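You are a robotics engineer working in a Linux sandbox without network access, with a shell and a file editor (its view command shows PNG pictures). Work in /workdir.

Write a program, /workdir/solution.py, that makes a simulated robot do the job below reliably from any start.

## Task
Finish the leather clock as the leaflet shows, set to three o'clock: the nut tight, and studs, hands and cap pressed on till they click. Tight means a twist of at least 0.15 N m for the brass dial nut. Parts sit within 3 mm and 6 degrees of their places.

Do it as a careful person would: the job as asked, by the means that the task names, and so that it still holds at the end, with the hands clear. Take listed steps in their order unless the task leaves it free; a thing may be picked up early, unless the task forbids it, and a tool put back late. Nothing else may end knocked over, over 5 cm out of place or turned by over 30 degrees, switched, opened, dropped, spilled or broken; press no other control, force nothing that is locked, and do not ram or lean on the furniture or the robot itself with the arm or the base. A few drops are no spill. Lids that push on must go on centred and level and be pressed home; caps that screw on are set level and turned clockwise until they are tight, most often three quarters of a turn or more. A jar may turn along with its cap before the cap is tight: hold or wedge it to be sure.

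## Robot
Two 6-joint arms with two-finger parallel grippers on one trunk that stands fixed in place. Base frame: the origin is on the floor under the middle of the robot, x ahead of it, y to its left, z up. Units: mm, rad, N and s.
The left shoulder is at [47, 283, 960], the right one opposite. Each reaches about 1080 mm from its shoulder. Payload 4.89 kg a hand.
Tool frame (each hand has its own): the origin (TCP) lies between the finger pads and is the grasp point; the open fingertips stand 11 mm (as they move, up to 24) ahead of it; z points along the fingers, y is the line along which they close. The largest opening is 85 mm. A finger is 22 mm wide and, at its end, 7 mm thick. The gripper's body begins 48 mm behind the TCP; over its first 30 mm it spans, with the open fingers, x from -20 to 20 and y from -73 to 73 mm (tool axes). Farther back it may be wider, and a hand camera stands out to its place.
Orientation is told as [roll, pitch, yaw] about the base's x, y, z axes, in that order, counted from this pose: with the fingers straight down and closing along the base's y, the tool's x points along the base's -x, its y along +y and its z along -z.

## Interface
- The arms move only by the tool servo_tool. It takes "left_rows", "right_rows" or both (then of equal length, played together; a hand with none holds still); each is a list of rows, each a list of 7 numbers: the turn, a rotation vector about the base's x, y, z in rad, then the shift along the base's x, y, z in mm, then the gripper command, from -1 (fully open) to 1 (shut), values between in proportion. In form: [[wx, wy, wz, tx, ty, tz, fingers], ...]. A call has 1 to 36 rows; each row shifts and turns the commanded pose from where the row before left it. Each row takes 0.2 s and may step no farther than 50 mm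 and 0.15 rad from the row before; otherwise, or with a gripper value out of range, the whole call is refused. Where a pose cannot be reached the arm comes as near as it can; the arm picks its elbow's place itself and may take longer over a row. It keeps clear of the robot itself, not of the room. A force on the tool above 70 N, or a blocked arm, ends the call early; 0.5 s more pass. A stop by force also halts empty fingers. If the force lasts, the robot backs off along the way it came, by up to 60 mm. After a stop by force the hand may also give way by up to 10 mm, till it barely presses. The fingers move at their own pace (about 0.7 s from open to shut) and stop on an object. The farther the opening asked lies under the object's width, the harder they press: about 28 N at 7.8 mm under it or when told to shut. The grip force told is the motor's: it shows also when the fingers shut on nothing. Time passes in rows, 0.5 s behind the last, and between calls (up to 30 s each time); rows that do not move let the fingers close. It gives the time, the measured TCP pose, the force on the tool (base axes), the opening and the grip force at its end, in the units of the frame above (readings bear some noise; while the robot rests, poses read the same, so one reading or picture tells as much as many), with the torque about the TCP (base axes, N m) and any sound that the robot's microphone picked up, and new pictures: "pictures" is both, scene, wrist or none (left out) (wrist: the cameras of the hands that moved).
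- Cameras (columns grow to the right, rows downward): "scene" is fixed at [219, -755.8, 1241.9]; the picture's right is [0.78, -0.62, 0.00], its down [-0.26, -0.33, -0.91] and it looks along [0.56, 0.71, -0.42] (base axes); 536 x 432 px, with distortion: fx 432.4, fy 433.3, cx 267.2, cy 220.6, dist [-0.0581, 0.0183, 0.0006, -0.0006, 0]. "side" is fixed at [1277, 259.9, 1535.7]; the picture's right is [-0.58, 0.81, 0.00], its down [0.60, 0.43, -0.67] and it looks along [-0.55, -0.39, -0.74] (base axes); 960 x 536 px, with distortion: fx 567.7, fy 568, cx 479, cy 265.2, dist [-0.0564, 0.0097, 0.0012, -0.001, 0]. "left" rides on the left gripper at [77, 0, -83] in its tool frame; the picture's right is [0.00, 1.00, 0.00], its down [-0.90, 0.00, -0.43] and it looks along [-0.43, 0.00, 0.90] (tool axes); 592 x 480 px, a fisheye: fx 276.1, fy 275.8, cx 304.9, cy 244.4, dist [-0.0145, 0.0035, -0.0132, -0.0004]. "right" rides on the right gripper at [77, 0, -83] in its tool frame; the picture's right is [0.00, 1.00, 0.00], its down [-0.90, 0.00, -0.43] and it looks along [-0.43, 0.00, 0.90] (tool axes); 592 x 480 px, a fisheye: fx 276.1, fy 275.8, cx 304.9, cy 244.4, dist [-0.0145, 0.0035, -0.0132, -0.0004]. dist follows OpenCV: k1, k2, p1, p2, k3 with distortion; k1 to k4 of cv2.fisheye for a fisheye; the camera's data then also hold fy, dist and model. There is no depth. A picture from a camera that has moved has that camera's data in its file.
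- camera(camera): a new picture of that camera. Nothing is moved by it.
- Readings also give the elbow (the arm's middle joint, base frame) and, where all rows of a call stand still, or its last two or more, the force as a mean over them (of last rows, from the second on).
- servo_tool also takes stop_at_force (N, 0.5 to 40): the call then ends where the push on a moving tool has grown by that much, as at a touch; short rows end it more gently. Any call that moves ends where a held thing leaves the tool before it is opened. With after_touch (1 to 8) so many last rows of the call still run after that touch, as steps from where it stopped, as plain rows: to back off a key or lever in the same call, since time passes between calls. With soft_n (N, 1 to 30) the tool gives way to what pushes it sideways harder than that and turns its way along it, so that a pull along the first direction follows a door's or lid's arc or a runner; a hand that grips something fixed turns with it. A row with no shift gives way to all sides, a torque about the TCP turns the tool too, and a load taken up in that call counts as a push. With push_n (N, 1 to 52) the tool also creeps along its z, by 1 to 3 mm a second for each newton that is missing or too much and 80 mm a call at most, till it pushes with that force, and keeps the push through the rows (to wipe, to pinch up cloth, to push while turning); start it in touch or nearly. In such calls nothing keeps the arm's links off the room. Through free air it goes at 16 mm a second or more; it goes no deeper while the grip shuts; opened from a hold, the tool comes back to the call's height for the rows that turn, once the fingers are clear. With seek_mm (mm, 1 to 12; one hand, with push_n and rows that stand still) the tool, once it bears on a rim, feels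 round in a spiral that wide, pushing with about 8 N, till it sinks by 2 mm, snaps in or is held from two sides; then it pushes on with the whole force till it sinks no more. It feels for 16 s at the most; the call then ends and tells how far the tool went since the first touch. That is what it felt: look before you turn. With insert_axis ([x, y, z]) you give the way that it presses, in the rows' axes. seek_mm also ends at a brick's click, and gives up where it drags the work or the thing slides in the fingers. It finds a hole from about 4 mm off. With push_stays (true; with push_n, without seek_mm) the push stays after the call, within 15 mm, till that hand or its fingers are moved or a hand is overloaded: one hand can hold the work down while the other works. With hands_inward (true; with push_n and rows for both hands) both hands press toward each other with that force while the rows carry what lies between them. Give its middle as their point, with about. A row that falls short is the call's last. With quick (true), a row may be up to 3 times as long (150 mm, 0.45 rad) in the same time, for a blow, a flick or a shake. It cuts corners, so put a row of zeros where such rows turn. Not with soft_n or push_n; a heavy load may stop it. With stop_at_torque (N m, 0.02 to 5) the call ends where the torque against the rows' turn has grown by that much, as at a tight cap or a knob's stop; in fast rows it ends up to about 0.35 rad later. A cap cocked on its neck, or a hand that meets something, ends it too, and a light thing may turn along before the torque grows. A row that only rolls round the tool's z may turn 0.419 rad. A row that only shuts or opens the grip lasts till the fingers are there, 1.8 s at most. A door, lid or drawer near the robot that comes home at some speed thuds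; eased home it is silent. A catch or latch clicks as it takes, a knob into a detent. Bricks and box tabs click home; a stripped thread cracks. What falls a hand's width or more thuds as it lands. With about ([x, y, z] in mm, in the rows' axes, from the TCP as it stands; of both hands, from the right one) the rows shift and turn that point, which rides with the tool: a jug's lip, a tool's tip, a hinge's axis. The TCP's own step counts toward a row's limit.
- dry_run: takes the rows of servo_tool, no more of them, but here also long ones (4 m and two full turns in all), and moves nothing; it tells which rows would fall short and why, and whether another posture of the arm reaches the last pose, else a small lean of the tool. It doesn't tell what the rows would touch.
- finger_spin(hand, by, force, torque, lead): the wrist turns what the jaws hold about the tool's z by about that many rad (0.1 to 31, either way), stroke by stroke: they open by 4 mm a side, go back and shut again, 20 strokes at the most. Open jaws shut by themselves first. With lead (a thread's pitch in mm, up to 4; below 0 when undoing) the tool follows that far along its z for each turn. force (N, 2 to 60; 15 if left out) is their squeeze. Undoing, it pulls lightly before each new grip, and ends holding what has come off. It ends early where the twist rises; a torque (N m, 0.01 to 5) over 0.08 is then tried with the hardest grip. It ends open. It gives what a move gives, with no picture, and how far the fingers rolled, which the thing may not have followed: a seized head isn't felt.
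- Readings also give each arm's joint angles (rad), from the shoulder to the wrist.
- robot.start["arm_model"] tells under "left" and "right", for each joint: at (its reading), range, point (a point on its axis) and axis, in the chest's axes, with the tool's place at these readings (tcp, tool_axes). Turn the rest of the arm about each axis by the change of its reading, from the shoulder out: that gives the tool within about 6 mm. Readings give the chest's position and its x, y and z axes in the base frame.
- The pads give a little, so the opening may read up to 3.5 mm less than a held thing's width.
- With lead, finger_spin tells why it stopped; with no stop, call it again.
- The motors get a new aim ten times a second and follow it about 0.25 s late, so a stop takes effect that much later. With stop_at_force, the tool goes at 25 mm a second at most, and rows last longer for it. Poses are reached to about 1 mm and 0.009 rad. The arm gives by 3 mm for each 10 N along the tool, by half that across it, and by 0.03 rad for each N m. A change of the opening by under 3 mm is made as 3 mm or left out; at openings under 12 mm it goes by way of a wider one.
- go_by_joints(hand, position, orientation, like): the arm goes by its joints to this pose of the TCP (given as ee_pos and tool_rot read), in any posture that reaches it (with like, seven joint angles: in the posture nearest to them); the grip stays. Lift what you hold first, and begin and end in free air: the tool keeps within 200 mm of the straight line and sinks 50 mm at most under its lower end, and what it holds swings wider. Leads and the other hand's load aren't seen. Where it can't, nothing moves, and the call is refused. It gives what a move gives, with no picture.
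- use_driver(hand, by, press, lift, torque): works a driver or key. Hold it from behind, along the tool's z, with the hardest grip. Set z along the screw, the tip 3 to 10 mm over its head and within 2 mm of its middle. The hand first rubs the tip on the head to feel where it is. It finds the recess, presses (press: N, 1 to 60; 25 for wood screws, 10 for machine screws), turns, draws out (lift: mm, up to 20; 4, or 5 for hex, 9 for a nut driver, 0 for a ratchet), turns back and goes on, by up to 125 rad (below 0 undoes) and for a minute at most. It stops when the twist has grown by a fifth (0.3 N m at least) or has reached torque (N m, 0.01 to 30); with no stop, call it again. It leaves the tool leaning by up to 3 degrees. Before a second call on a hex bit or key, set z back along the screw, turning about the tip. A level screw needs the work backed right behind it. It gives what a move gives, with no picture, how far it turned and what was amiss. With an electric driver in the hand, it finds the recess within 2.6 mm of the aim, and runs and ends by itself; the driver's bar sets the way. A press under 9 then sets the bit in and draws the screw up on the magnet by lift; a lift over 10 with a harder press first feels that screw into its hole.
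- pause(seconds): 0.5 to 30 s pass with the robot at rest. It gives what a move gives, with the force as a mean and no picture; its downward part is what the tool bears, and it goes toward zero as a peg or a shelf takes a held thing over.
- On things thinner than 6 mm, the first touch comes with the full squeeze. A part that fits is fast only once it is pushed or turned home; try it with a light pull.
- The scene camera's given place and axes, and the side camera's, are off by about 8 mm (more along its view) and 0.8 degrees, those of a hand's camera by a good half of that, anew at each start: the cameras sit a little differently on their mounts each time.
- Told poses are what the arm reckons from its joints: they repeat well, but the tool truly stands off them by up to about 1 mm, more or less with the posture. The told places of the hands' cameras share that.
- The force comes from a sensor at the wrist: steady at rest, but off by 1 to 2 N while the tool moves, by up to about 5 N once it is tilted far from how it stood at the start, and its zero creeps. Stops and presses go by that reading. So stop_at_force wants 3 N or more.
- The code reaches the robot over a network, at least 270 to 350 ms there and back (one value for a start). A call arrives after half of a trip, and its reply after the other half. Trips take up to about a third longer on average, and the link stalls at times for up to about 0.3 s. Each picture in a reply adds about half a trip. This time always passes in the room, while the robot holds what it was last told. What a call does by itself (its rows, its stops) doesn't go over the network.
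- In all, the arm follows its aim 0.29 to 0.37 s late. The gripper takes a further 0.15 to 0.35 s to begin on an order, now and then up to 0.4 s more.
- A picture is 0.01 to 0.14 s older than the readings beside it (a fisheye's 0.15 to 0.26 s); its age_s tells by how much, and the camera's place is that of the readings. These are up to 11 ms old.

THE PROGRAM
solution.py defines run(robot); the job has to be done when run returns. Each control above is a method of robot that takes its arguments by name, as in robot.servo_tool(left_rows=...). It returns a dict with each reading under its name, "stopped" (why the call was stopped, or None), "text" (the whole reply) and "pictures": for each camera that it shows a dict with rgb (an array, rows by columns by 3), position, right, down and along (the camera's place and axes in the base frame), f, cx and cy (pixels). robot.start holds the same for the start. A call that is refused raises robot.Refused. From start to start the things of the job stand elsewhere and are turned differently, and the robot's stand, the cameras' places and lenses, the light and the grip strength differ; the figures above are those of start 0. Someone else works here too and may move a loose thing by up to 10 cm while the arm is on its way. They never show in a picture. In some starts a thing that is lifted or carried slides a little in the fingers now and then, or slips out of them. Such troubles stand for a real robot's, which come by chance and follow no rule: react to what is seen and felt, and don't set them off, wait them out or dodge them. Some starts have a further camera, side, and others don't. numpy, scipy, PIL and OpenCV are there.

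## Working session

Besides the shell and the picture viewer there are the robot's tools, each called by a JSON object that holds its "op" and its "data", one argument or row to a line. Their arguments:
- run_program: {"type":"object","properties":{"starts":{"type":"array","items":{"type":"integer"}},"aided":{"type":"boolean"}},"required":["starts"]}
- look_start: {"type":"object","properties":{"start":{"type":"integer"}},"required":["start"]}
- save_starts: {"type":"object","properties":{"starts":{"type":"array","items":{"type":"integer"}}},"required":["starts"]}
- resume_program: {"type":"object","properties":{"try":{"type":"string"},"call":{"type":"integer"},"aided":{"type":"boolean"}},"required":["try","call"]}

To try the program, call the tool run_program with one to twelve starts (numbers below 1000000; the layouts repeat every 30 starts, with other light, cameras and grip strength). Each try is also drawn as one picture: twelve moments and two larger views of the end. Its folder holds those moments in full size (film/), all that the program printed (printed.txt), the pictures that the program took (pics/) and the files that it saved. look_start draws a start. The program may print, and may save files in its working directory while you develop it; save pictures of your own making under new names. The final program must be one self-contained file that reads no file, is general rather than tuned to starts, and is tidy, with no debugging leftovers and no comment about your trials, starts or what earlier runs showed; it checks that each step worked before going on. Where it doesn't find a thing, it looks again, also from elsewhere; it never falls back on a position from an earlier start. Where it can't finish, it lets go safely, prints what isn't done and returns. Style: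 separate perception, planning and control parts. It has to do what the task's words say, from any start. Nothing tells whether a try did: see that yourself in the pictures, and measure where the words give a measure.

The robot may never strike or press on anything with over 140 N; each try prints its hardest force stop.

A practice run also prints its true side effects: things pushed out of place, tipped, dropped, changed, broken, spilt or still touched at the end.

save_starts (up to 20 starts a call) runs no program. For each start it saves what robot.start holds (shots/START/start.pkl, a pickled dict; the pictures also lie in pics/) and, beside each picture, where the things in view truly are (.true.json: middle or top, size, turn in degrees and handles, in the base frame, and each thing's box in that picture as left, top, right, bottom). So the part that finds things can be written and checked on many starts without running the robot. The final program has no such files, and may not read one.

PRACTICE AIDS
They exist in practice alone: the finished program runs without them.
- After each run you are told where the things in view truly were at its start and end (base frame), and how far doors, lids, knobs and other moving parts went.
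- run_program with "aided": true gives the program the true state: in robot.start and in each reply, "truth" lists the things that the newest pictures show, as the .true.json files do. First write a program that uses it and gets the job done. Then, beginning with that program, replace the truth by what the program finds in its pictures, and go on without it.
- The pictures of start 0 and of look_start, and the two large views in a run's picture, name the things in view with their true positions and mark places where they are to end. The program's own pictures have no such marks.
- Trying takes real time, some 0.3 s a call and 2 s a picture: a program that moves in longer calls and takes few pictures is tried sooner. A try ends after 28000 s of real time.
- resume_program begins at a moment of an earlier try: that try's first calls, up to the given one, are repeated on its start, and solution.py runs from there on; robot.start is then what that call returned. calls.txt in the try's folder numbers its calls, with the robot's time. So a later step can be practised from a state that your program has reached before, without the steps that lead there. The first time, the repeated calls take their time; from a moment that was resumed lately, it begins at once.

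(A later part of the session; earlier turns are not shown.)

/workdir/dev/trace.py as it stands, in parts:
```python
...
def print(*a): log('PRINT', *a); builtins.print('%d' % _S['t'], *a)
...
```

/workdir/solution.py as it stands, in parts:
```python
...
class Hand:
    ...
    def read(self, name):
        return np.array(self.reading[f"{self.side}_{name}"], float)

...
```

View /workdir/v/a.png

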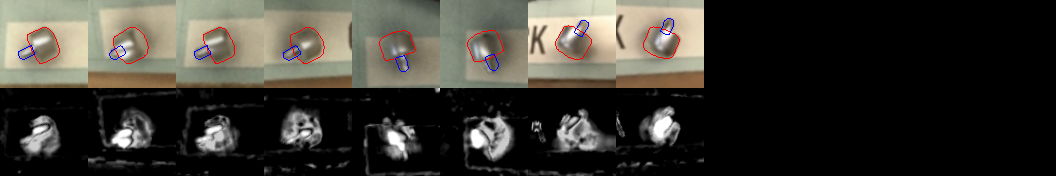

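```bash
cd /workdir && ls src dev && wc -l src/*.py && cat dev/build.sh && sh dev/build.sh && python -c "import ast;ast.parse(open('solution.py').read())" && wc -l solution.py && free -m
```

```text
dev:
base.py
build.sh
cache1.pkl
cache11.pkl
cache13.pkl
cache14.pkl
cache15.pkl
cache17.pkl
cache2.pkl
cache22.pkl
cache26.pkl
cache27.pkl
cache28.pkl
cache3.pkl
cache5.pkl
cache7.pkl
cache9.pkl
cal0.py
cal1.py
dbg1.py
dial_test.py
e1.py
e10.py
e11.py
e12.py
e2.py
e3.py
e4.py
e5.py
e6.py
e7.py
e8.py
e9.py
ed.py
fd.sh
find_test.py
fit_report.py
fit_test.py
ft.sh
lab.py
lib.py
ll.py
plan_test.py
r1.py
r2.py
r3.py
r4.py
r5.py
r6.py
r7.py
r8.py
sheet.py
show.py
st.py
sv.py
t1.py
t2.py
t3.py
te.py
tools.py
trace.py
truth.py

src:
a_geom.py
b_view.py
c1_bench.py
c2_parts.py
c3_dial.py
c4_plan.py
d_hand.py
e_look.py
f_task.py
   117 src/a_geom.py
   182 src/b_view.py
   167 src/c1_bench.py
   411 src/c2_parts.py
   149 src/c3_dial.py
   472 src/c4_plan.py
   173 src/d_hand.py
   202 src/e_look.py
   381 src/f_task.py
  2254 total
cd /workdir; cat src/a_geom.py src/b_view.py src/c[1-4]_*.py src/d_hand.py src/e_look.py src/f_task.py > solution.py
[ "$1" = final ] || cat dev/trace.py >> solution.py
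python -m pyflakes solution.py 2>/dev/null; python -m py_compile solution.py; wc -l solution.py
2350 solution.py
2350 solution.py
               total        used        free      shared  buff/cache   available
Mem:            3984         374        3244          13         615        3610
Swap:              0           0           0
```

```bash
cd /workdir && cat src/f_task.py
```

```text
class Clockmaker:
    """Puts the clock together, part by part."""
    ROUNDS, SETBACKS, SEARCHES, NUT_TORQUE = 45, 16, 6, 0.22

    def __init__(self, robot):
        self.arms = Arms(robot)
        self.lookout = Lookout(self.arms)
        self.to_do = list(SEATS)
        self.at_seat, self.lost_near = False, None

    @property
    def scene(self):
        return self.lookout.scene

    def home(self, seat):
        return self.scene.dial.pose @ seat.pose

    def work(self):
        self.lookout.get_to_know()
        while self.to_do:
            self.install(self.to_do[0])
            self.to_do.pop(0)
        for seat in SEATS:
            if seat.shape.blade and abs(self.lookout.pointing(seat)) > np.radians(6):
                self.to_do.append(seat)
                raise Stuck(f"the {seat.name} has been turned since it was set")

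    def install(self, seat):
        """Gets a part into its seat and fast, whatever happens on the way."""
        self.at_seat, troubled, setbacks, searches = False, False, 0, 0
        for attempt in range(self.ROUNDS):
            try:
                if troubled:
                    self.recover(seat)
                    troubled = False
                if not self.at_seat:
                    searches += self.make_sure_of(seat.shape, searches)
                    self.advance(seat, min(0.6 * setbacks + 0.3 * max(attempt - 4, 0), 2.5))
                if self.at_seat and self.fasten(seat):
                    self.scene.dial.fitted.append((seat.shape, seat.pose))
                    return
                if self.at_seat:
                    self.at_seat, self.lost_near = False, self.home(seat).p
            except Mishap as mishap:
                print(f"{seat.name}: {mishap}; trying again")
                troubled, setbacks = True, setbacks + 1
            if setbacks > self.SETBACKS or searches > self.SEARCHES:
                break
        raise Stuck(f"the {seat.name} could not be put on")

    def recover(self, seat):
        """Empties the hands, makes sure of the dial and finds out whether the part has got into its seat."""
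        for hand in self.arms.hands.values():
            if hand.load and hand.width > 4:
                self.put_away(hand)
            elif hand.load:
                self.lost_near, hand.load = hand.pose.p, None
        self.lookout.find_dial()
        if self.at_seat and self.sits_in(seat):
            self.lost_near = None
        else:
            self.at_seat = False

    def sits_in(self, seat):
        """Feels whether a part is in a seat; one that is only perched on the shaft is taken off again."""
        height = self.push_on(seat, 6)
        if height is not None and height < (seat.slack + 1.7 if seat.shape.pin else seat.entry - 2.3):
            return True
        if height is not None and not seat.shape.pin:
            self.take_off(seat, height)
        elif height is not None or self.lost_near is None:
            self.lost_near = self.home(seat).p
        return False

    def make_sure_of(self, shape, thoroughness):
        """Looks for a part that has gone astray, and everywhere if none of its kind is at hand; says whether it came to that."""
        if self.lost_near is not None:
            self.lookout.search_near(shape, self.lost_near)
            self.lost_near = None
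        if any(part.shape is shape for part in self.scene.loose):
            return False
        self.lookout.search(shape, thoroughness)
        return True

    def choose(self, seat, chance):
        """The part of the right kind that is surest and nearest; first of all, one that has fallen on the dial."""
        hand, bench = self.arms.hands[self.arms.active], self.scene.bench

        def bother(part):
            return (np.linalg.norm(part.middle - hand.pose.p) + 3 * bench.beyond_mat(part.middle) - 500 * self.scene.dial.carries(part)
                    + 300 * ramp(part.fill, 0.6, 0.2) + 200 * part.failed_grips + 300 * chance * self.lookout.rng.random())

        return min((part for part in self.scene.loose if part.shape is seat.shape), default=None, key=bother)

    def advance(self, seat, chance):
        """Makes the next carry toward a seat."""
        part, lookout = self.choose(seat, chance), self.lookout
        if part is None:
            return
        if part.empty_grips > 2:
            lookout.disbelieve(part)
            return
        move = Planner(self.scene, part, seat, chance).next_move()
        side = move.side if move else "left" if part.middle[1] > 0 else "right"
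        for _ in range(2):
            views = lookout.inspect(side, part)
            if views is None:
                lookout.disbelieve(part)
                self.lost_near = part.middle if part.sure else None
                return
            if stands_at(part, self.home(seat)):
                self.scene.loose.remove(part)
                self.at_seat = True
                return
            move = Planner(self.scene, part, seat, chance, side).next_move()
            if move is None:
                raise Mishap("no hand can get at it")
            if move.side == side:
                break
            side = move.side
        hand = self.arms.hands[move.side]
        if move.pull is not None:
            self.drag(hand, part, move)
            return
        self.take(hand, part, move, views)
        if move.rest:
            self.set_down(hand, move.rest)
        else:
            self.insert(hand, seat)

    def hover(self, hand, move):
        tool = move.taken @ move.grip
        hand.opening = move.opening
        self.arms.travel(hand.side, tool.shifted(-HOVER * tool.R[:, 2]))

    def take(self, hand, part, move, views):
        self.hover(hand, move)
        taken = move.taken.shifted(self.lookout.last_look(hand, part, views))
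        tool = taken @ move.grip
        near = tool.shifted(-20 * tool.R[:, 2])
        if hand.follow([near], 5, 1, stop_at_force=8):
            hand.settle(near, 0.6, 1)
            hand.follow([tool], 3, 1, stop_at_force=5)
        if np.linalg.norm(hand.pose.p - tool.p) > 2.5:
            part.failed_grips += 1
            hand.follow([tool.shifted(-HOVER * tool.R[:, 2])], 10)
            raise Mishap("the fingers met something")
        hand.grip(0)
        if not self.grips_well(hand.width, part, move):
            part.failed_grips += 1
            part.empty_grips += hand.width < 5
            hand.grip(move.opening)
            hand.rise(HOVER, 10)
            raise Mishap("the fingers did not close on it as they should")
        held = hand.pose.inverse() @ taken
        held.R = move.grip.R.T
        held.p[1] = move.grip.inverse().p[1]
        hand.load = Part(part.shape, held)
        self.scene.loose.remove(part)

    def grips_well(self, width, part, move):
        """Whether the opening fits the part; for a carry aside it only must not have caught something else too."""
        excess = width - move.width
        if move.rest:
            return width > 5 and (excess < 0.9 or not self.scene.beside_clutter(part))
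        return -2.5 < excess < (0.9 if part.shape.pin or part.shape is CAP else 2.5)

    def drag(self, hand, part, move):
        self.hover(hand, move)
        hand.look()
        tool = move.taken @ move.grip
        hand.follow([tool.shifted(4 * UP)], 4, 1, stop_at_force=6)
        hand.follow([tool.shifted(-3.5 * UP)], 0.8, 1, stop_at_force=3)
        hand.follow([Pose(hand.pose.p + move.pull - 2 * UP, tool.R)], 2, 2, stop_at_force=15)
        hand.rise(20, 4)
        part.pose = part.pose.shifted(move.pull / 2)

    def set_down(self, hand, rest):
        tool, shape = rest @ hand.load.pose.inverse(), hand.load.shape
        self.arms.travel(hand.side, tool.shifted(10 * UP))
        hand.follow([tool.shifted(-0.8 * UP)], 1.8, 1, stop_at_force=4)
        hand.let_go()
        hand.rise(25, 8)
        self.scene.loose.append(Part(shape, rest.shifted((self.scene.bench.level - rest.apply(shape.points)[:, 2].min()) * UP), trust=0.15))

    def put_away(self, hand):
        """Lays what the hand holds on a free spot."""
        planner = Planner(self.scene, Part(hand.load.shape, hand.pose @ hand.load.pose), None)
        move = planner.put_aside(hand.side, single_grip(hand.load.pose.inverse(), hand.width), np.zeros(1), planner.PLAY)
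        if np.isinf(move.cost):
            raise Stuck("there is no room to put a part down")
        self.set_down(hand, move.rest)

    def insert(self, hand, seat):
        """Carries the held part over its seat, lowers it in and lets go."""
        shape, dial, grip = seat.shape, self.scene.dial, hand.load.pose.inverse()
        start = 2.5 + (seat.entry if shape.pin else SHAFT_HEIGHT - seat.pose.p[2])
        self.at_seat = True
        for _ in range(4):
            axes, costs, gaps = seat_poses(Space(self.scene.obstacles()), hand.side, seat, dial, single_grip(grip, 2 * shape.radius))
            tools = [Pose(self.home(seat).p, R) @ grip for R in axes]
            now = joints_for(hand.side, hand.pose.p, hand.pose.R)[0]
            costs = costs[:, 0] + [0.15 * np.abs(joints_for(hand.side, tool.p, tool.R)[0] - now).max() for tool in tools]
            if np.isinf(costs.min()):
                raise Mishap("the hand can't bring it there as it holds it")
            tool, on_dial = tools[costs.argmin()], dial.pose.R.T @ axes[costs.argmin()]
            self.arms.travel(hand.side, tool.shifted(start * UP - 32 * tool.R[:, 2]))
            view = self.lookout.check_dial(hand)
            if view:
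                break
        else:
            raise Mishap("the dial can't be made out from above the seat")
        place = self.home(seat).p
        home = Pose(find_hole(view, place) if shape.pin else place, dial.pose.R @ on_dial) @ grip
        self.feel_in(hand, home, seat, start, gaps[0])
        if shape is not NUT:
            hand.let_go(3)
            hand.rise(start + 10, 8)

    def feel_in(self, hand, home, seat, start, gap):
        """Lowers a part till it is well in; where it bears on something, lifts it and tries beside."""
        guess, height = Guess(0.8, 1.0 if seat.shape.pin else 0.7), start
        for _ in range(20):
            aside = guess.likeliest()
            above = home.shifted(aside + height * UP)
            if hand.follow([above], 5, 1, stop_at_force=10):
                hand.settle(above)
            elif hand.pose.p[2] > above.p[2] + 2:
                hand.rise(20, 8)
                raise Mishap("something is in its way")
            hand.follow([home.shifted(aside + gap * UP)], 1.2 if seat.shape.pin else 2, 2, stop_at_force=4)
            reached = hand.pose.p - home.p
            if reached[2] < max(seat.entry - 2.3, gap + 0.9):
                break
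            guess.rule_out(reached)
            height = min(reached[2] + 2.5, start + 4)
            hand.rise(2.5)
        else:
            hand.rise(start + 10, 8)
            raise Mishap("it would not go in")
        if not seat.shape.pin and seat.shape is not NUT and reached[2] > gap + 1:
            hand.follow([home.shifted(aside + (gap - 3) * UP)], 1.2, 1, stop_at_force=9)
            hand.follow([hand.pose])

    def fasten(self, seat):
        """Makes a seated part fast; says whether it was found there."""
        if seat.shape is NUT:
            return self.tighten(seat)
        if seat.shape.blade:
            self.set_time(seat)
        return self.press(seat)

    def over_dial(self, side, on_dial, opening):
        """Brings a hand over a pose that is given on the dial, and gives that pose as the hand then sees it."""
        hand, dial = self.arms.hands[side], self.scene.dial
        hand.opening = opening
        tool = dial.pose @ on_dial
        self.arms.travel(side, tool.shifted(max(35, dial.centre[2] + SHAFT_HEIGHT + 36 - tool.p[2]) * UP))
        return dial.pose @ on_dial if self.lookout.check_dial(hand) else None

    def push_on(self, seat, force):
        """Pushes on a seated part with the fingertips; gives how far above home it stays, or None if nothing is there."""
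        for _ in range(3):
            planned = plan_press(self.scene, seat, self.arms.active)
            if planned is None:
                raise Mishap("no hand can press it")
            hand, tool = self.arms.hands[planned[0]], self.over_dial(*planned, seat.press_opening)
            if tool:
                break
        else:
            raise Mishap("the dial can't be made out from above the seat")
        if hand.follow([tool.shifted(8 * UP)], 4, 1, stop_at_force=min(force, 8)):
            hand.settle(tool.shifted(8 * UP), 0.6, 1)
        hand.follow([tool.shifted(-(3 + force / 1.2) * UP)], 1.3, 1, stop_at_force=force)
        height = hand.pose.p[2] - tool.p[2]
        if hand.width > seat.press_opening + 3:
            hand.let_go()
        hand.rise(15, 6)
        return height if height > -4 else None

    def press(self, seat):
        """Presses a part down till it clicks; says whether it was there to be pressed."""
        for force in (6, 10, 16, 22) if seat.shape is ROSETTE else (22, 26, 32, 40):
            clicks = self.arms.clicks
            height = self.push_on(seat, force)
            clicked = self.arms.clicks > clicks
            if seat.shape.pin and (height is None or not clicked and not self.lookout.shows_in(seat)):
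                return False
            if height is None:
                raise Mishap("the fingertips missed it")
            if height < 2.2 and (clicked or force > 22 or seat.shape is ROSETTE):
                return True
            if height > seat.entry - 2.3:
                break
        if not seat.shape.pin:
            self.take_off(seat, height)
        raise Mishap("it did not go home")

    def take_off(self, seat, height):
        turned = self.lookout.pointing(seat) if seat.shape.blade else 0
        hand = self.grip_on_shaft(seat, height, turned, 0)
        if hand.width < seat.shape.radius:
            hand.let_go()
        else:
            hand.load = Part(seat.shape, hand.pose.inverse() @ self.home(seat) @ Pose(height * UP, about(2, turned)))
        hand.rise(SHAFT_HEIGHT, 3)
        if hand.load:
            self.put_away(hand)

    def grip_on_shaft(self, seat, height, turned, by):
        """Shuts the fingers from above on a part that sits on the shaft, ready to turn it by some angle; gives the hand."""
        side, dial, width = self.arms.active, self.scene.dial, 2 * seat.shape.radius
        poses = [seat.pose @ Pose((fingertip(width) + height + 3) * UP, about(2, turned + flip) @ DOWNWARD) for flip in (0, np.pi)]
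        on_dial = max(poses, key=lambda pose: joints_for(side, (dial.pose @ pose).p, about(2, by / 2) @ (dial.pose @ pose).R)[1])
        hand, tool = self.arms.hands[side], self.over_dial(side, on_dial, width + 9)
        if not tool or not hand.follow([tool], 3, 1, stop_at_force=6):
            raise Mishap("the fingers could not get round it")
        hand.grip(0)
        return hand

    def tighten(self, seat):
        """Turns the nut down till it is tight, then feels whether it is all the way down; says whether it was there."""
        hand, tight = self.arms.hands[self.arms.active], False
        for _ in range(4):
            if not hand.load:
                height = self.push_on(seat, 6)
                if height is None or tight and height < 2.2:
                    return height is not None
                hand = self.grip_on_shaft(seat, height, 0, 0)
            if tight:
                hand.spin(by=-2, force=45, lead=-NUT_PITCH)
            for _ in range(4):
                hand.spin(by=12, force=30, torque=self.NUT_TORQUE, lead=NUT_PITCH)
                tight = "torque" in (hand.stopped or "")
                if tight:
                    break
            hand.rise(45, 10)
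            self.lookout.find_dial()
        raise Mishap("it did not get tight")

    def set_time(self, seat):
        """Checks where a clock hand points while it is still loose, and turns it by its hub where it is off."""
        for tolerance in np.radians([1.8, 2.3, 3, 4]):
            error = self.lookout.pointing(seat)
            if abs(error) < tolerance:
                return
            hand = self.grip_on_shaft(seat, seat.slack / 2, error, -error)
            if hand.width > seat.shape.radius:
                hand.follow([Pose(hand.pose.p, about(2, -error * share) @ hand.pose.R) for share in np.linspace(0.1, 1, 10)], rest=1)
            hand.let_go()
            hand.rise(40, 10)

    def leave(self):
        """Empties the hands and takes them away from the bench."""
        for side, hand in self.arms.hands.items():
            try:
                if hand.load and hand.width > 4:
                    self.put_away(hand)
            except (Mishap, Stuck):
                if hand.width > 4:
                    hand.follow([hand.pose.shifted(-150 * UP)], 4, stop_at_force=4)
                hand.let_go()
            hand.load = None
            try:
                self.arms.park(side)
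            except Mishap:
                hand.rise(60, 10)


def run(robot):
    maker = Clockmaker(robot)
    try:
        maker.work()
    except (Stuck, Mishap, robot.Refused) as trouble:
        print(f"Giving up: {trouble}. Not done: {', '.join(seat.name for seat in maker.to_do)}.")
    else:
        print("The clock is finished and set to three o'clock.")
    finally:
        maker.leave()
```

{"op": "run_program", "data": {
  "starts": [93,96,99,106,77,80,81,82],
  "aided": true
}}

```text
start 93: the program ran to its end; ended at 2368 s after 826 calls; force stops 0; side effects: none; picture: runs/027_start93/film.png
truly, at the start (base frame, mm): leather clock dial middle [803.0, -56.0, 778.0], turned -88.0 degrees; leather rosette middle [732.0, 114.0, 748.0], turned -116.0 degrees; turquoise stud middle [918.0, 155.0, 755.0], turned -99.0 degrees; round silver stud middle [890.0, 97.0, 752.0], turned 60.0 degrees; round silver stud middle [779.0, -195.0, 752.0], turned 1.0 degrees; black pyramid stud middle [947.0, -380.0, 754.0], turned -93.0 degrees; round silver stud middle [685.0, 227.0, 752.0], turned 3.0 degrees; round silver stud middle [622.0, -243.0, 742.0], turned 164.0 degrees; black pyramid stud middle [933.0, 120.0, 754.0], turned -91.0 degrees; round silver stud middle [833.0, -386.0, 752.0], turned -75.0 degrees; round silver stud middle [635.0, -88.0, 752.0], turned -80.0 degrees; black pyramid stud middle [776.0, -384.0, 754.0], turned -133.0 degrees; round silver stud middle [645.0, 96.0, 752.0], turned -22.0 degrees; round silver stud middle [787.0, -270.0, 752.0], turned -62.0 degrees; brass dial nut middle [628.0, 186.0, 748.0], turned -123.0 degrees; short hour hand middle [633.0, -145.0, 752.0], turned 63.0 degrees
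truly, at the end (base frame, mm): leather clock dial middle [802.0, -56.0, 778.0], turned -88.0 degrees; leather rosette middle [792.0, -56.0, 777.0], turned -128.0 degrees; turquoise stud middle [877.0, -54.0, 776.0], turned -86.0 degrees; round silver stud middle [867.0, -97.0, 775.0], turned 82.0 degrees; round silver stud middle [837.0, -130.0, 775.0], turned 127.0 degrees; black pyramid stud middle [789.0, 29.0, 776.0], turned -89.0 degrees; round silver stud middle [832.0, 19.0, 775.0], turned 116.0 degrees; round silver stud middle [716.0, -16.0, 775.0], turned 111.0 degrees; black pyramid stud middle [794.0, -143.0, 776.0], turned -88.0 degrees; round silver stud middle [865.0, -11.0, 775.0], turned -170.0 degrees; round silver stud middle [718.0, -102.0, 775.0], turned 113.0 degrees; black pyramid stud middle [705.0, -59.0, 776.0], turned -87.0 degrees; round silver stud middle [746.0, 16.0, 775.0], turned -124.0 degrees; round silver stud middle [751.0, -132.0, 775.0], turned 114.0 degrees; brass dial nut middle [791.0, -57.0, 785.0], turned -146.0 degrees; short hour hand middle [792.0, -79.0, 795.0], turned -88.0 degrees
2362 The clock is finished and set to three o'clock.

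start 96: the program ran to its end; ended at 2359 s after 815 calls; force stops 0; side effects: none; picture: runs/027_start96/film.png
truly, at the start (base frame, mm): leather clock dial middle [802.0, 9.0, 778.0], turned -91.0 degrees; leather rosette middle [807.0, 361.0, 748.0], turned -178.0 degrees; turquoise stud middle [676.0, 260.0, 755.0], turned -31.0 degrees; round silver stud middle [717.0, 154.0, 752.0], turned 16.0 degrees; round silver stud middle [743.0, -242.0, 752.0], turned -52.0 degrees; black pyramid stud middle [666.0, -296.0, 754.0], turned -110.0 degrees; round silver stud middle [733.0, 351.0, 752.0], turned -16.0 degrees; round silver stud middle [931.0, -152.0, 752.0], turned 175.0 degrees; black pyramid stud middle [848.0, 342.0, 753.0], turned 25.0 degrees; round silver stud middle [642.0, -172.0, 752.0], turned 41.0 degrees; round silver stud middle [780.0, 167.0, 752.0], turned 47.0 degrees; black pyramid stud middle [770.0, -339.0, 754.0], turned 178.0 degrees; round silver stud middle [735.0, 271.0, 752.0], turned -84.0 degrees; round silver stud middle [843.0, -119.0, 752.0], turned -14.0 degrees; brass dial nut middle [796.0, 263.0, 748.0], turned -165.0 degrees; short hour hand middle [631.0, -38.0, 750.0], turned 1.0 degrees
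truly, at the end (base frame, mm): leather clock dial middle [803.0, 10.0, 778.0], turned -91.0 degrees; leather rosette middle [792.0, 10.0, 777.0], turned 173.0 degrees; turquoise stud middle [878.0, 9.0, 776.0], turned 14.0 degrees; round silver stud middle [718.0, 54.0, 775.0], turned -156.0 degrees; round silver stud middle [867.0, 52.0, 775.0], turned 65.0 degrees; black pyramid stud middle [706.0, 12.0, 776.0], turned -93.0 degrees; round silver stud middle [836.0, 84.0, 775.0], turned 168.0 degrees; round silver stud middle [747.0, -64.0, 775.0], turned -80.0 degrees; black pyramid stud middle [790.0, -76.0, 776.0], turned -92.0 degrees; round silver stud middle [716.0, -32.0, 775.0], turned 124.0 degrees; round silver stud middle [865.0, -34.0, 775.0], turned 155.0 degrees; black pyramid stud middle [793.0, 96.0, 776.0], turned 180.0 degrees; round silver stud middle [750.0, 85.0, 775.0], turned -173.0 degrees; round silver stud middle [833.0, -65.0, 775.0], turned 8.0 degrees; brass dial nut middle [792.0, 10.0, 785.0], turned 157.0 degrees; short hour hand middle [791.0, -12.0, 795.0], turned -91.0 degrees
216 turquoise stud at 12 o'clock: the turquoise stud is no longer where it was; trying again
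2353 The clock is finished and set to three o'clock.

start 99: the program ran to its end; ended at 2556 s after 953 calls; force stops 0; side effects: none; picture: runs/027_start99/film.png
truly, at the start (base frame, mm): leather clock dial middle [801.0, 7.0, 778.0], turned -90.0 degrees; leather rosette middle [659.0, 235.0, 748.0], turned -63.0 degrees; turquoise stud middle [868.0, 404.0, 746.0], turned 96.0 degrees; round silver stud middle [850.0, -133.0, 754.0], turned 75.0 degrees; round silver stud middle [834.0, -348.0, 752.0], turned -160.0 degrees; black pyramid stud middle [937.0, -337.0, 754.0], turned -82.0 degrees; round silver stud middle [700.0, 356.0, 752.0], turned 26.0 degrees; round silver stud middle [903.0, -332.0, 752.0], turned 120.0 degrees; black pyramid stud middle [926.0, 272.0, 754.0], turned -19.0 degrees; round silver stud middle [788.0, -304.0, 752.0], turned 43.0 degrees; round silver stud middle [753.0, 151.0, 752.0], turned 99.0 degrees; black pyramid stud middle [645.0, -119.0, 754.0], turned 11.0 degrees; round silver stud middle [837.0, 390.0, 743.0], turned -7.0 degrees; round silver stud middle [764.0, -180.0, 752.0], turned -11.0 degrees; brass dial nut middle [949.0, 191.0, 748.0], turned 153.0 degrees; short hour hand middle [618.0, -283.0, 748.0], turned 173.0 degrees
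truly, at the end (base frame, mm): leather clock dial middle [801.0, 7.0, 778.0], turned -90.0 degrees; leather rosette middle [791.0, 7.0, 777.0], turned -96.0 degrees; turquoise stud middle [876.0, 6.0, 776.0], turned 152.0 degrees; round silver stud middle [833.0, -68.0, 775.0], turned 28.0 degrees; round silver stud middle [716.0, 50.0, 775.0], turned -81.0 degrees; black pyramid stud middle [704.0, 7.0, 776.0], turned -92.0 degrees; round silver stud middle [748.0, 81.0, 775.0], turned -163.0 degrees; round silver stud middle [865.0, 49.0, 775.0], turned -141.0 degrees; black pyramid stud middle [791.0, 93.0, 776.0], turned -1.0 degrees; round silver stud middle [716.0, -36.0, 775.0], turned -127.0 degrees; round silver stud middle [865.0, -36.0, 775.0], turned 143.0 degrees; black pyramid stud middle [790.0, -79.0, 776.0], turned 1.0 degrees; round silver stud middle [834.0, 81.0, 775.0], turned -146.0 degrees; round silver stud middle [747.0, -68.0, 775.0], turned 127.0 degrees; brass dial nut middle [790.0, 7.0, 785.0], turned 149.0 degrees; short hour hand middle [790.0, -16.0, 795.0], turned -90.0 degrees
1372 round stud at 5 o'clock: it would not go in; trying again
2550 The clock is finished and set to three o'clock.

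start 106: the program ran to its end; ended at 2302 s after 790 calls; force stops 0; side effects: none; picture: runs/027_start106/film.png
truly, at the start (base frame, mm): leather clock dial middle [724.0, 13.0, 778.0], turned -88.0 degrees; leather rosette middle [654.0, 330.0, 748.0], turned -164.0 degrees; turquoise stud middle [916.0, 379.0, 755.0], turned -162.0 degrees; round silver stud middle [702.0, 216.0, 752.0], turned -57.0 degrees; round silver stud middle [729.0, -146.0, 752.0], turned 10.0 degrees; black pyramid stud middle [858.0, -288.0, 754.0], turned 4.0 degrees; round silver stud middle [751.0, 331.0, 752.0], turned 14.0 degrees; round silver stud middle [928.0, -170.0, 752.0], turned 34.0 degrees; black pyramid stud middle [803.0, 226.0, 752.0], turned 9.0 degrees; round silver stud middle [759.0, -297.0, 752.0], turned -3.0 degrees; round silver stud middle [744.0, 394.0, 752.0], turned -37.0 degrees; black pyramid stud middle [816.0, -291.0, 753.0], turned -177.0 degrees; round silver stud middle [653.0, 247.0, 752.0], turned -74.0 degrees; round silver stud middle [903.0, 16.0, 752.0], turned -20.0 degrees; brass dial nut middle [809.0, 378.0, 748.0], turned 32.0 degrees; short hour hand middle [771.0, -192.0, 748.0], turned -115.0 degrees
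truly, at the end (base frame, mm): leather clock dial middle [724.0, 14.0, 778.0], turned -89.0 degrees; leather rosette middle [712.0, 14.0, 777.0], turned 134.0 degrees; turquoise stud middle [799.0, 16.0, 776.0], turned 168.0 degrees; round silver stud middle [788.0, -27.0, 775.0], turned 159.0 degrees; round silver stud middle [672.0, -62.0, 775.0], turned 112.0 degrees; black pyramid stud middle [711.0, 100.0, 776.0], turned 3.0 degrees; round silver stud middle [668.0, 87.0, 775.0], turned -108.0 degrees; round silver stud middle [786.0, 59.0, 775.0], turned -103.0 degrees; black pyramid stud middle [715.0, -72.0, 776.0], turned -87.0 degrees; round silver stud middle [639.0, -31.0, 775.0], turned -52.0 degrees; round silver stud middle [754.0, 89.0, 775.0], turned -125.0 degrees; black pyramid stud middle [627.0, 12.0, 776.0], turned 1.0 degrees; round silver stud middle [637.0, 55.0, 775.0], turned -22.0 degrees; round silver stud middle [758.0, -60.0, 775.0], turned 120.0 degrees; brass dial nut middle [713.0, 14.0, 785.0], turned 19.0 degrees; short hour hand middle [713.0, -9.0, 795.0], turned -89.0 degrees
2296 The clock is finished and set to three o'clock.

start 77: the program ran to its end; ended at 2232 s after 798 calls; force stops 0; side effects: none; picture: runs/027_start77/film.png
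truly, at the start (base frame, mm): leather clock dial middle [853.0, -55.0, 778.0], turned -176.0 degrees; leather rosette middle [739.0, 154.0, 748.0], turned -90.0 degrees; turquoise stud middle [671.0, 60.0, 755.0], turned 65.0 degrees; round silver stud middle [799.0, 207.0, 752.0], turned 19.0 degrees; round silver stud middle [960.0, -264.0, 752.0], turned 23.0 degrees; black pyramid stud middle [621.0, -84.0, 743.0], turned -154.0 degrees; round silver stud middle [920.0, 280.0, 752.0], turned 20.0 degrees; round silver stud middle [907.0, -385.0, 752.0], turned 132.0 degrees; black pyramid stud middle [688.0, 177.0, 754.0], turned -67.0 degrees; round silver stud middle [771.0, -259.0, 752.0], turned 16.0 degrees; round silver stud middle [680.0, 9.0, 752.0], turned 131.0 degrees; black pyramid stud middle [895.0, -322.0, 758.0], turned 82.0 degrees; round silver stud middle [681.0, 287.0, 752.0], turned 69.0 degrees; round silver stud middle [741.0, -294.0, 752.0], turned -13.0 degrees; brass dial nut middle [798.0, 258.0, 748.0], turned -116.0 degrees; short hour hand middle [730.0, -363.0, 748.0], turned -126.0 degrees
truly, at the end (base frame, mm): leather clock dial middle [851.0, -54.0, 778.0], turned -177.0 degrees; leather rosette middle [851.0, -43.0, 777.0], turned -109.0 degrees; turquoise stud middle [856.0, -128.0, 776.0], turned 35.0 degrees; round silver stud middle [803.0, 29.0, 775.0], turned -165.0 degrees; round silver stud middle [812.0, -120.0, 775.0], turned 146.0 degrees; black pyramid stud middle [845.0, 43.0, 776.0], turned -87.0 degrees; round silver stud middle [889.0, 34.0, 775.0], turned 178.0 degrees; round silver stud middle [898.0, -114.0, 775.0], turned -166.0 degrees; black pyramid stud middle [936.0, -37.0, 776.0], turned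 -175.0 degrees; round silver stud middle [779.0, -90.0, 775.0], turned 151.0 degrees; round silver stud middle [774.0, -4.0, 775.0], turned -164.0 degrees; black pyramid stud middle [765.0, -48.0, 776.0], turned 3.0 degrees; round silver stud middle [922.0, 5.0, 775.0], turned -179.0 degrees; round silver stud middle [927.0, -81.0, 775.0], turned 172.0 degrees; brass dial nut middle [850.0, -43.0, 785.0], turned -161.0 degrees; short hour hand middle [828.0, -44.0, 795.0], turned -176.0 degrees
469 pyramid stud at 9 o'clock: the hand can't bring it there as it holds it; trying again
2226 The clock is finished and set to three o'clock.

start 80: the program ran to its end; ended at 2418 s after 849 calls; force stops 0; side effects: none; picture: runs/027_start80/film.png
truly, at the start (base frame, mm): leather clock dial middle [794.0, 12.0, 778.0], turned -90.0 degrees; leather rosette middle [880.0, 358.0, 748.0], turned -50.0 degrees; turquoise stud middle [675.0, 361.0, 755.0], turned -178.0 degrees; round silver stud middle [770.0, -139.0, 752.0], turned -20.0 degrees; round silver stud middle [819.0, -349.0, 752.0], turned 89.0 degrees; black pyramid stud middle [703.0, -401.0, 744.0], turned -82.0 degrees; round silver stud middle [814.0, 350.0, 752.0], turned 114.0 degrees; round silver stud middle [866.0, -137.0, 752.0], turned -8.0 degrees; black pyramid stud middle [926.0, 212.0, 754.0], turned 174.0 degrees; round silver stud middle [734.0, -297.0, 752.0], turned -1.0 degrees; round silver stud middle [992.0, 99.0, 743.0], turned -154.0 degrees; black pyramid stud middle [920.0, -143.0, 754.0], turned 149.0 degrees; round silver stud middle [712.0, 356.0, 752.0], turned 75.0 degrees; round silver stud middle [636.0, -163.0, 752.0], turned 136.0 degrees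; brass dial nut middle [716.0, 187.0, 748.0], turned 57.0 degrees; short hour hand middle [682.0, -301.0, 748.0], turned 93.0 degrees
truly, at the end (base frame, mm): leather clock dial middle [794.0, 12.0, 778.0], turned -90.0 degrees; leather rosette middle [783.0, 12.0, 777.0], turned -52.0 degrees; turquoise stud middle [869.0, 12.0, 776.0], turned 61.0 degrees; round silver stud middle [857.0, -31.0, 775.0], turned 123.0 degrees; round silver stud middle [708.0, 55.0, 775.0], turned -137.0 degrees; black pyramid stud middle [783.0, 98.0, 776.0], turned 0.0 degrees; round silver stud middle [826.0, 87.0, 775.0], turned -154.0 degrees; round silver stud middle [826.0, -62.0, 775.0], turned 125.0 degrees; black pyramid stud middle [697.0, 12.0, 776.0], turned 179.0 degrees; round silver stud middle [708.0, -31.0, 775.0], turned 109.0 degrees; round silver stud middle [857.0, 55.0, 775.0], turned -153.0 degrees; black pyramid stud middle [783.0, -74.0, 776.0], turned -178.0 degrees; round silver stud middle [740.0, 87.0, 775.0], turned -104.0 degrees; round silver stud middle [740.0, -62.0, 775.0], turned -152.0 degrees; brass dial nut middle [783.0, 12.0, 785.0], turned 58.0 degrees; short hour hand middle [783.0, -10.0, 795.0], turned -90.0 degrees
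2412 The clock is finished and set to three o'clock.

start 81: the program ran to its end; ended at 2392 s after 783 calls; force stops 0; side effects: none; picture: runs/027_start81/film.png
truly, at the start (base frame, mm): leather clock dial middle [809.0, 52.0, 778.0], turned -92.0 degrees; leather rosette middle [672.0, 275.0, 748.0], turned 4.0 degrees; turquoise stud middle [959.0, 345.0, 755.0], turned -52.0 degrees; round silver stud middle [782.0, 193.0, 752.0], turned -7.0 degrees; round silver stud middle [947.0, -141.0, 752.0], turned 47.0 degrees; black pyramid stud middle [874.0, -270.0, 752.0], turned 82.0 degrees; round silver stud middle [801.0, 324.0, 752.0], turned -16.0 degrees; round silver stud middle [866.0, -318.0, 752.0], turned 116.0 degrees; black pyramid stud middle [642.0, 171.0, 754.0], turned -40.0 degrees; round silver stud middle [901.0, -92.0, 752.0], turned 179.0 degrees; round silver stud middle [826.0, -93.0, 752.0], turned -60.0 degrees; black pyramid stud middle [759.0, -300.0, 754.0], turned -146.0 degrees; round silver stud middle [704.0, 381.0, 752.0], turned 33.0 degrees; round silver stud middle [678.0, -170.0, 752.0], turned 92.0 degrees; brass dial nut middle [747.0, 397.0, 748.0], turned -70.0 degrees; short hour hand middle [681.0, -293.0, 748.0], turned 40.0 degrees
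truly, at the end (base frame, mm): leather clock dial middle [810.0, 72.0, 778.0], turned -92.0 degrees; leather rosette middle [799.0, 72.0, 777.0], turned 20.0 degrees; turquoise stud middle [885.0, 69.0, 776.0], turned -79.0 degrees; round silver stud middle [872.0, 27.0, 775.0], turned 152.0 degrees; round silver stud middle [726.0, 118.0, 775.0], turned 138.0 degrees; black pyramid stud middle [713.0, 75.0, 776.0], turned 88.0 degrees; round silver stud middle [759.0, 148.0, 775.0], turned -111.0 degrees; round silver stud middle [875.0, 113.0, 775.0], turned -117.0 degrees; black pyramid stud middle [796.0, -14.0, 776.0], turned -92.0 degrees; round silver stud middle [840.0, -4.0, 775.0], turned -171.0 degrees; round silver stud middle [754.0, -1.0, 775.0], turned 134.0 degrees; black pyramid stud middle [802.0, 158.0, 776.0], turned 178.0 degrees; round silver stud middle [845.0, 145.0, 775.0], turned -57.0 degrees; round silver stud middle [723.0, 32.0, 775.0], turned 150.0 degrees; brass dial nut middle [799.0, 72.0, 785.0], turned -75.0 degrees; short hour hand middle [799.0, 50.0, 795.0], turned -92.0 degrees
2385 The clock is finished and set to three o'clock.

start 82: the program ran to its end; ended at 2458 s after 863 calls; force stops 0; side effects: none; picture: runs/027_start82/film.png
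truly, at the start (base frame, mm): leather clock dial middle [818.0, -147.0, 778.0], turned -89.0 degrees; leather rosette middle [748.0, 225.0, 747.0], turned 61.0 degrees; turquoise stud middle [972.0, -156.0, 755.0], turned 17.0 degrees; round silver stud middle [640.0, 96.0, 752.0], turned -20.0 degrees; round silver stud middle [859.0, -504.0, 752.0], turned 21.0 degrees; black pyramid stud middle [940.0, -554.0, 744.0], turned 169.0 degrees; round silver stud middle [944.0, 16.0, 752.0], turned 25.0 degrees; round silver stud middle [714.0, -456.0, 752.0], turned -16.0 degrees; black pyramid stud middle [842.0, 197.0, 754.0], turned 63.0 degrees; round silver stud middle [793.0, -416.0, 752.0], turned 49.0 degrees; round silver stud middle [654.0, -95.0, 752.0], turned 11.0 degrees; black pyramid stud middle [809.0, -290.0, 754.0], turned 13.0 degrees; round silver stud middle [744.0, 66.0, 752.0], turned 45.0 degrees; round silver stud middle [967.0, -373.0, 752.0], turned -43.0 degrees; brass dial nut middle [629.0, 36.0, 744.0], turned -97.0 degrees; short hour hand middle [733.0, -364.0, 748.0], turned -172.0 degrees
truly, at the end (base frame, mm): leather clock dial middle [818.0, -147.0, 778.0], turned -89.0 degrees; leather rosette middle [808.0, -147.0, 777.0], turned -164.0 degrees; turquoise stud middle [893.0, -146.0, 776.0], turned 9.0 degrees; round silver stud middle [763.0, -74.0, 775.0], turned 105.0 degrees; round silver stud middle [881.0, -103.0, 775.0], turned 170.0 degrees; black pyramid stud middle [806.0, -62.0, 776.0], turned 91.0 degrees; round silver stud middle [849.0, -72.0, 775.0], turned 150.0 degrees; round silver stud middle [732.0, -106.0, 775.0], turned 147.0 degrees; black pyramid stud middle [721.0, -149.0, 776.0], turned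 2.0 degrees; round silver stud middle [766.0, -223.0, 775.0], turned 130.0 degrees; round silver stud middle [734.0, -192.0, 775.0], turned 93.0 degrees; black pyramid stud middle [809.0, -233.0, 776.0], turned 0.0 degrees; round silver stud middle [883.0, -189.0, 775.0], turned 81.0 degrees; round silver stud middle [852.0, -221.0, 775.0], turned 93.0 degrees; brass dial nut middle [807.0, -148.0, 785.0], turned 120.0 degrees; short hour hand middle [808.0, -170.0, 795.0], turned -89.0 degrees
2452 The clock is finished and set to three o'clock.
```

```bash
cd /workdir && ls runs/027_start93 runs/027_start93/film | head -50 && python -c "
from PIL import Image
im=Image.open('runs/027_start93/film.png');print(im.size)"
```

```text
runs/027_start93:
calls.txt
film
film.png
fits.pkl
log.txt
pics
printed.txt
solution.py
views.pkl

runs/027_start93/film:
00_0s.png
01_60s.png
02_115s.png
03_203s.png
04_334s.png
05_525s.png
06_820s.png
07_1075s.png
08_1345s.png
09_1573s.png
10_1970s.png
11_2368s.png
(1280, 1000)
```

View /workdir/runs/027_start93/film.png

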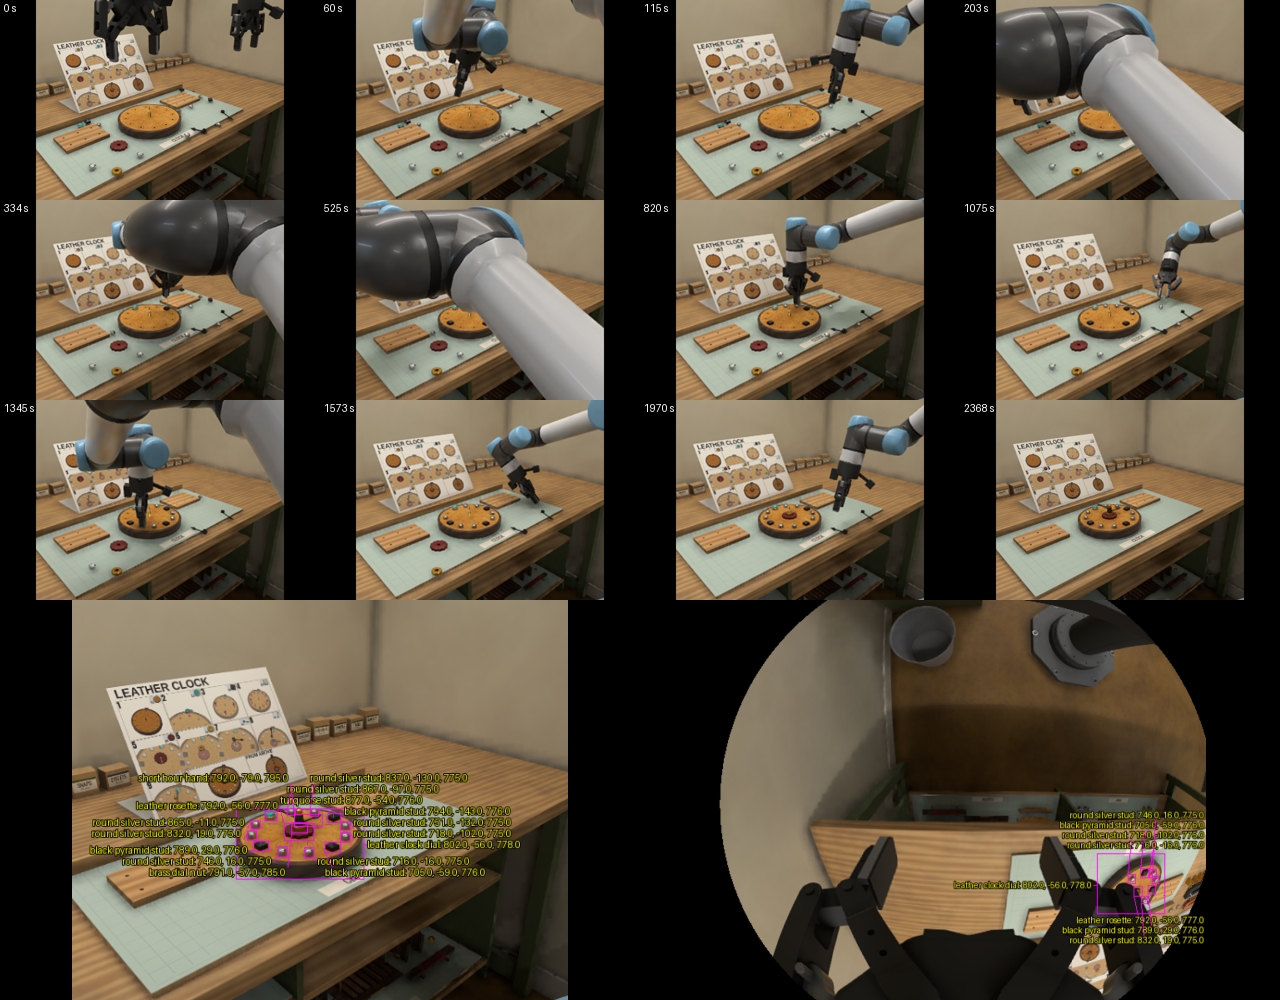

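```bash
cd /workdir && ls runs/027_start93/pics | tail -5; tail -30 runs/027_start93/log.txt | cut -c1-220; tail -30 runs/027_start93/calls.txt | cut -c1-250; cat runs/027_start93/pics/$(ls runs/027_start93/pics | grep json | tail -1) | cut -c1-600
```

```text
886_right.png
888_right.json
888_right.png
890_right.json
890_right.png
 2102 c719   held [ 3.1 -0.  26.5] vs plan [-0.2  0.   0.1] w 15.00
 2128 c726   in at [ 0.2 -0.   1.4] tool [-0.2  0.1  0. ] gap 1.50 pecks 0 w 15.00 v190
 2139 c732   turn error 4.00 v192
 2163 c744   turn error 0.00 v195
 2176 c749    heard snap
 2176 c749     follow 22 err [-0.   0.2 21.4] tool [ -0.    0.1 -21.4] dF [ 0.6 -0.4  2.7] STOP
 2178 c750   pushed 22 height 0.09
 2178 c750 SEAT cap real 2931 MB 417 371
 2194 c756   fit cap [ 916.1 -428.7  741.3] tilt 90 b-87 fill 1.00 merit 189 moved 0.5  v199
 2194 c756   move right cost 1.84 risk 1.30 el 83 lean 96 w 14.00 22.00 rest [ 957.9 -377.6  751.6] tilt 90 
 2203 c759   last look [-0.2  0.5  0. ] offset [ 0.8  0.4 -0. ] v200
 2210 c762   held [-18.8   0.4  19.2] vs plan [-0.4  0.   0.4] w 12.90
 2233 c772   fit cap [ 952.5 -381.   749.8] tilt 90 b-145 fill 1.10 merit 206 moved 0.4  v203
 2233 c772   move right cost 3.57 risk 1.06 el 90 lean 90 w 13.00 21.00 rest [ 951.4 -383.5  746.7] tilt 29 
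 2245 c775   last look [0.1 0.2 0. ] offset [ 0.8  0.7 -0.3] v204
 2254 c779   held [-12.3   0.   20.5] vs plan [0.2 0.  0.5] w 12.90
 2279 c789   fit cap [ 950.2 -384.7  749.3] tilt 0 b6 fill 0.81 merit 161 moved 5.1  v207
 2279 c789   move right cost 1.38 risk 0.79 el 89 lean 0 w 13.00 21.00 seat 
 2287 c792   last look [ 0.3 -0.   0. ] offset [ 0.7  0.6 -0.2] v208
 2295 c796   held [-0.1  0.  26.6] vs plan [-0.1  0.   0.1] w 12.90
 2322 c803   in at [-0.   0.4  1.8] tool [-0.2  0.3  0. ] gap 1.00 pecks 0 w 12.90 v209
 2324 c804    heard snap
 2336 c810     follow 22 err [ 0.1 -0.  22.6] tool [ -0.1  -0.1 -22.6] dF [-0.6 -0.5  2.9] STOP
 2337 c811   pushed 22 height 1.28
 2348 c816     follow 26 err [ 0.1 -0.1 26. ] tool [ -0.2  -0.2 -26. ] dF [-0.5  0.4  2. ] STOP
 2349 c817   pushed 26 height 1.30
 2356 c821   turn error 0.00 v213
 2363 c825   turn error 0.50 v215
 2363 c825 PRINT The clock is finished and set to three o'clock.
 2368 c826 END real 3121
797 2309.5 s servo_tool
798 2314.2 s servo_tool
799 2314.6 s camera
800 2317.3 s servo_tool
801 2318.6 s servo_tool
802 2319.9 s servo_tool
803 2322.0 s servo_tool
804 2323.5 s servo_tool
805 2325.1 s servo_tool
806 2327.4 s servo_tool
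807 2328.7 s servo_tool
808 2329.0 s camera
809 2331.8 s servo_tool
810 2335.8 s servo_tool
811 2337.3 s servo_tool
812 2338.8 s servo_tool
813 2340.1 s servo_tool
814 2340.5 s camera
815 2343.2 s servo_tool
816 2347.8 s servo_tool
817 2349.2 s servo_tool
818 2351.8 s servo_tool
819 2352.1 s camera
820 2356.0 s servo_tool
821 2356.3 s camera
822 2358.4 s servo_tool
823 2358.8 s camera
824 2362.8 s servo_tool
825 2363.2 s camera
826 2368.1 s servo_tool
{"position": [743.0, -56.6, 959.1], "right": [0.4939, 0.8591, 0.1342], "down": [0.7473, -0.4982, 0.4396], "along": [0.4445, -0.1169, -0.8881], "f": 276.1, "cx": 304.9, "cy": 244.4, "fy": 275.8, "dist": [-0.0145, 0.0035, -0.0132, -0.0004], "model": "fisheye", "age_s": 0.198}
```

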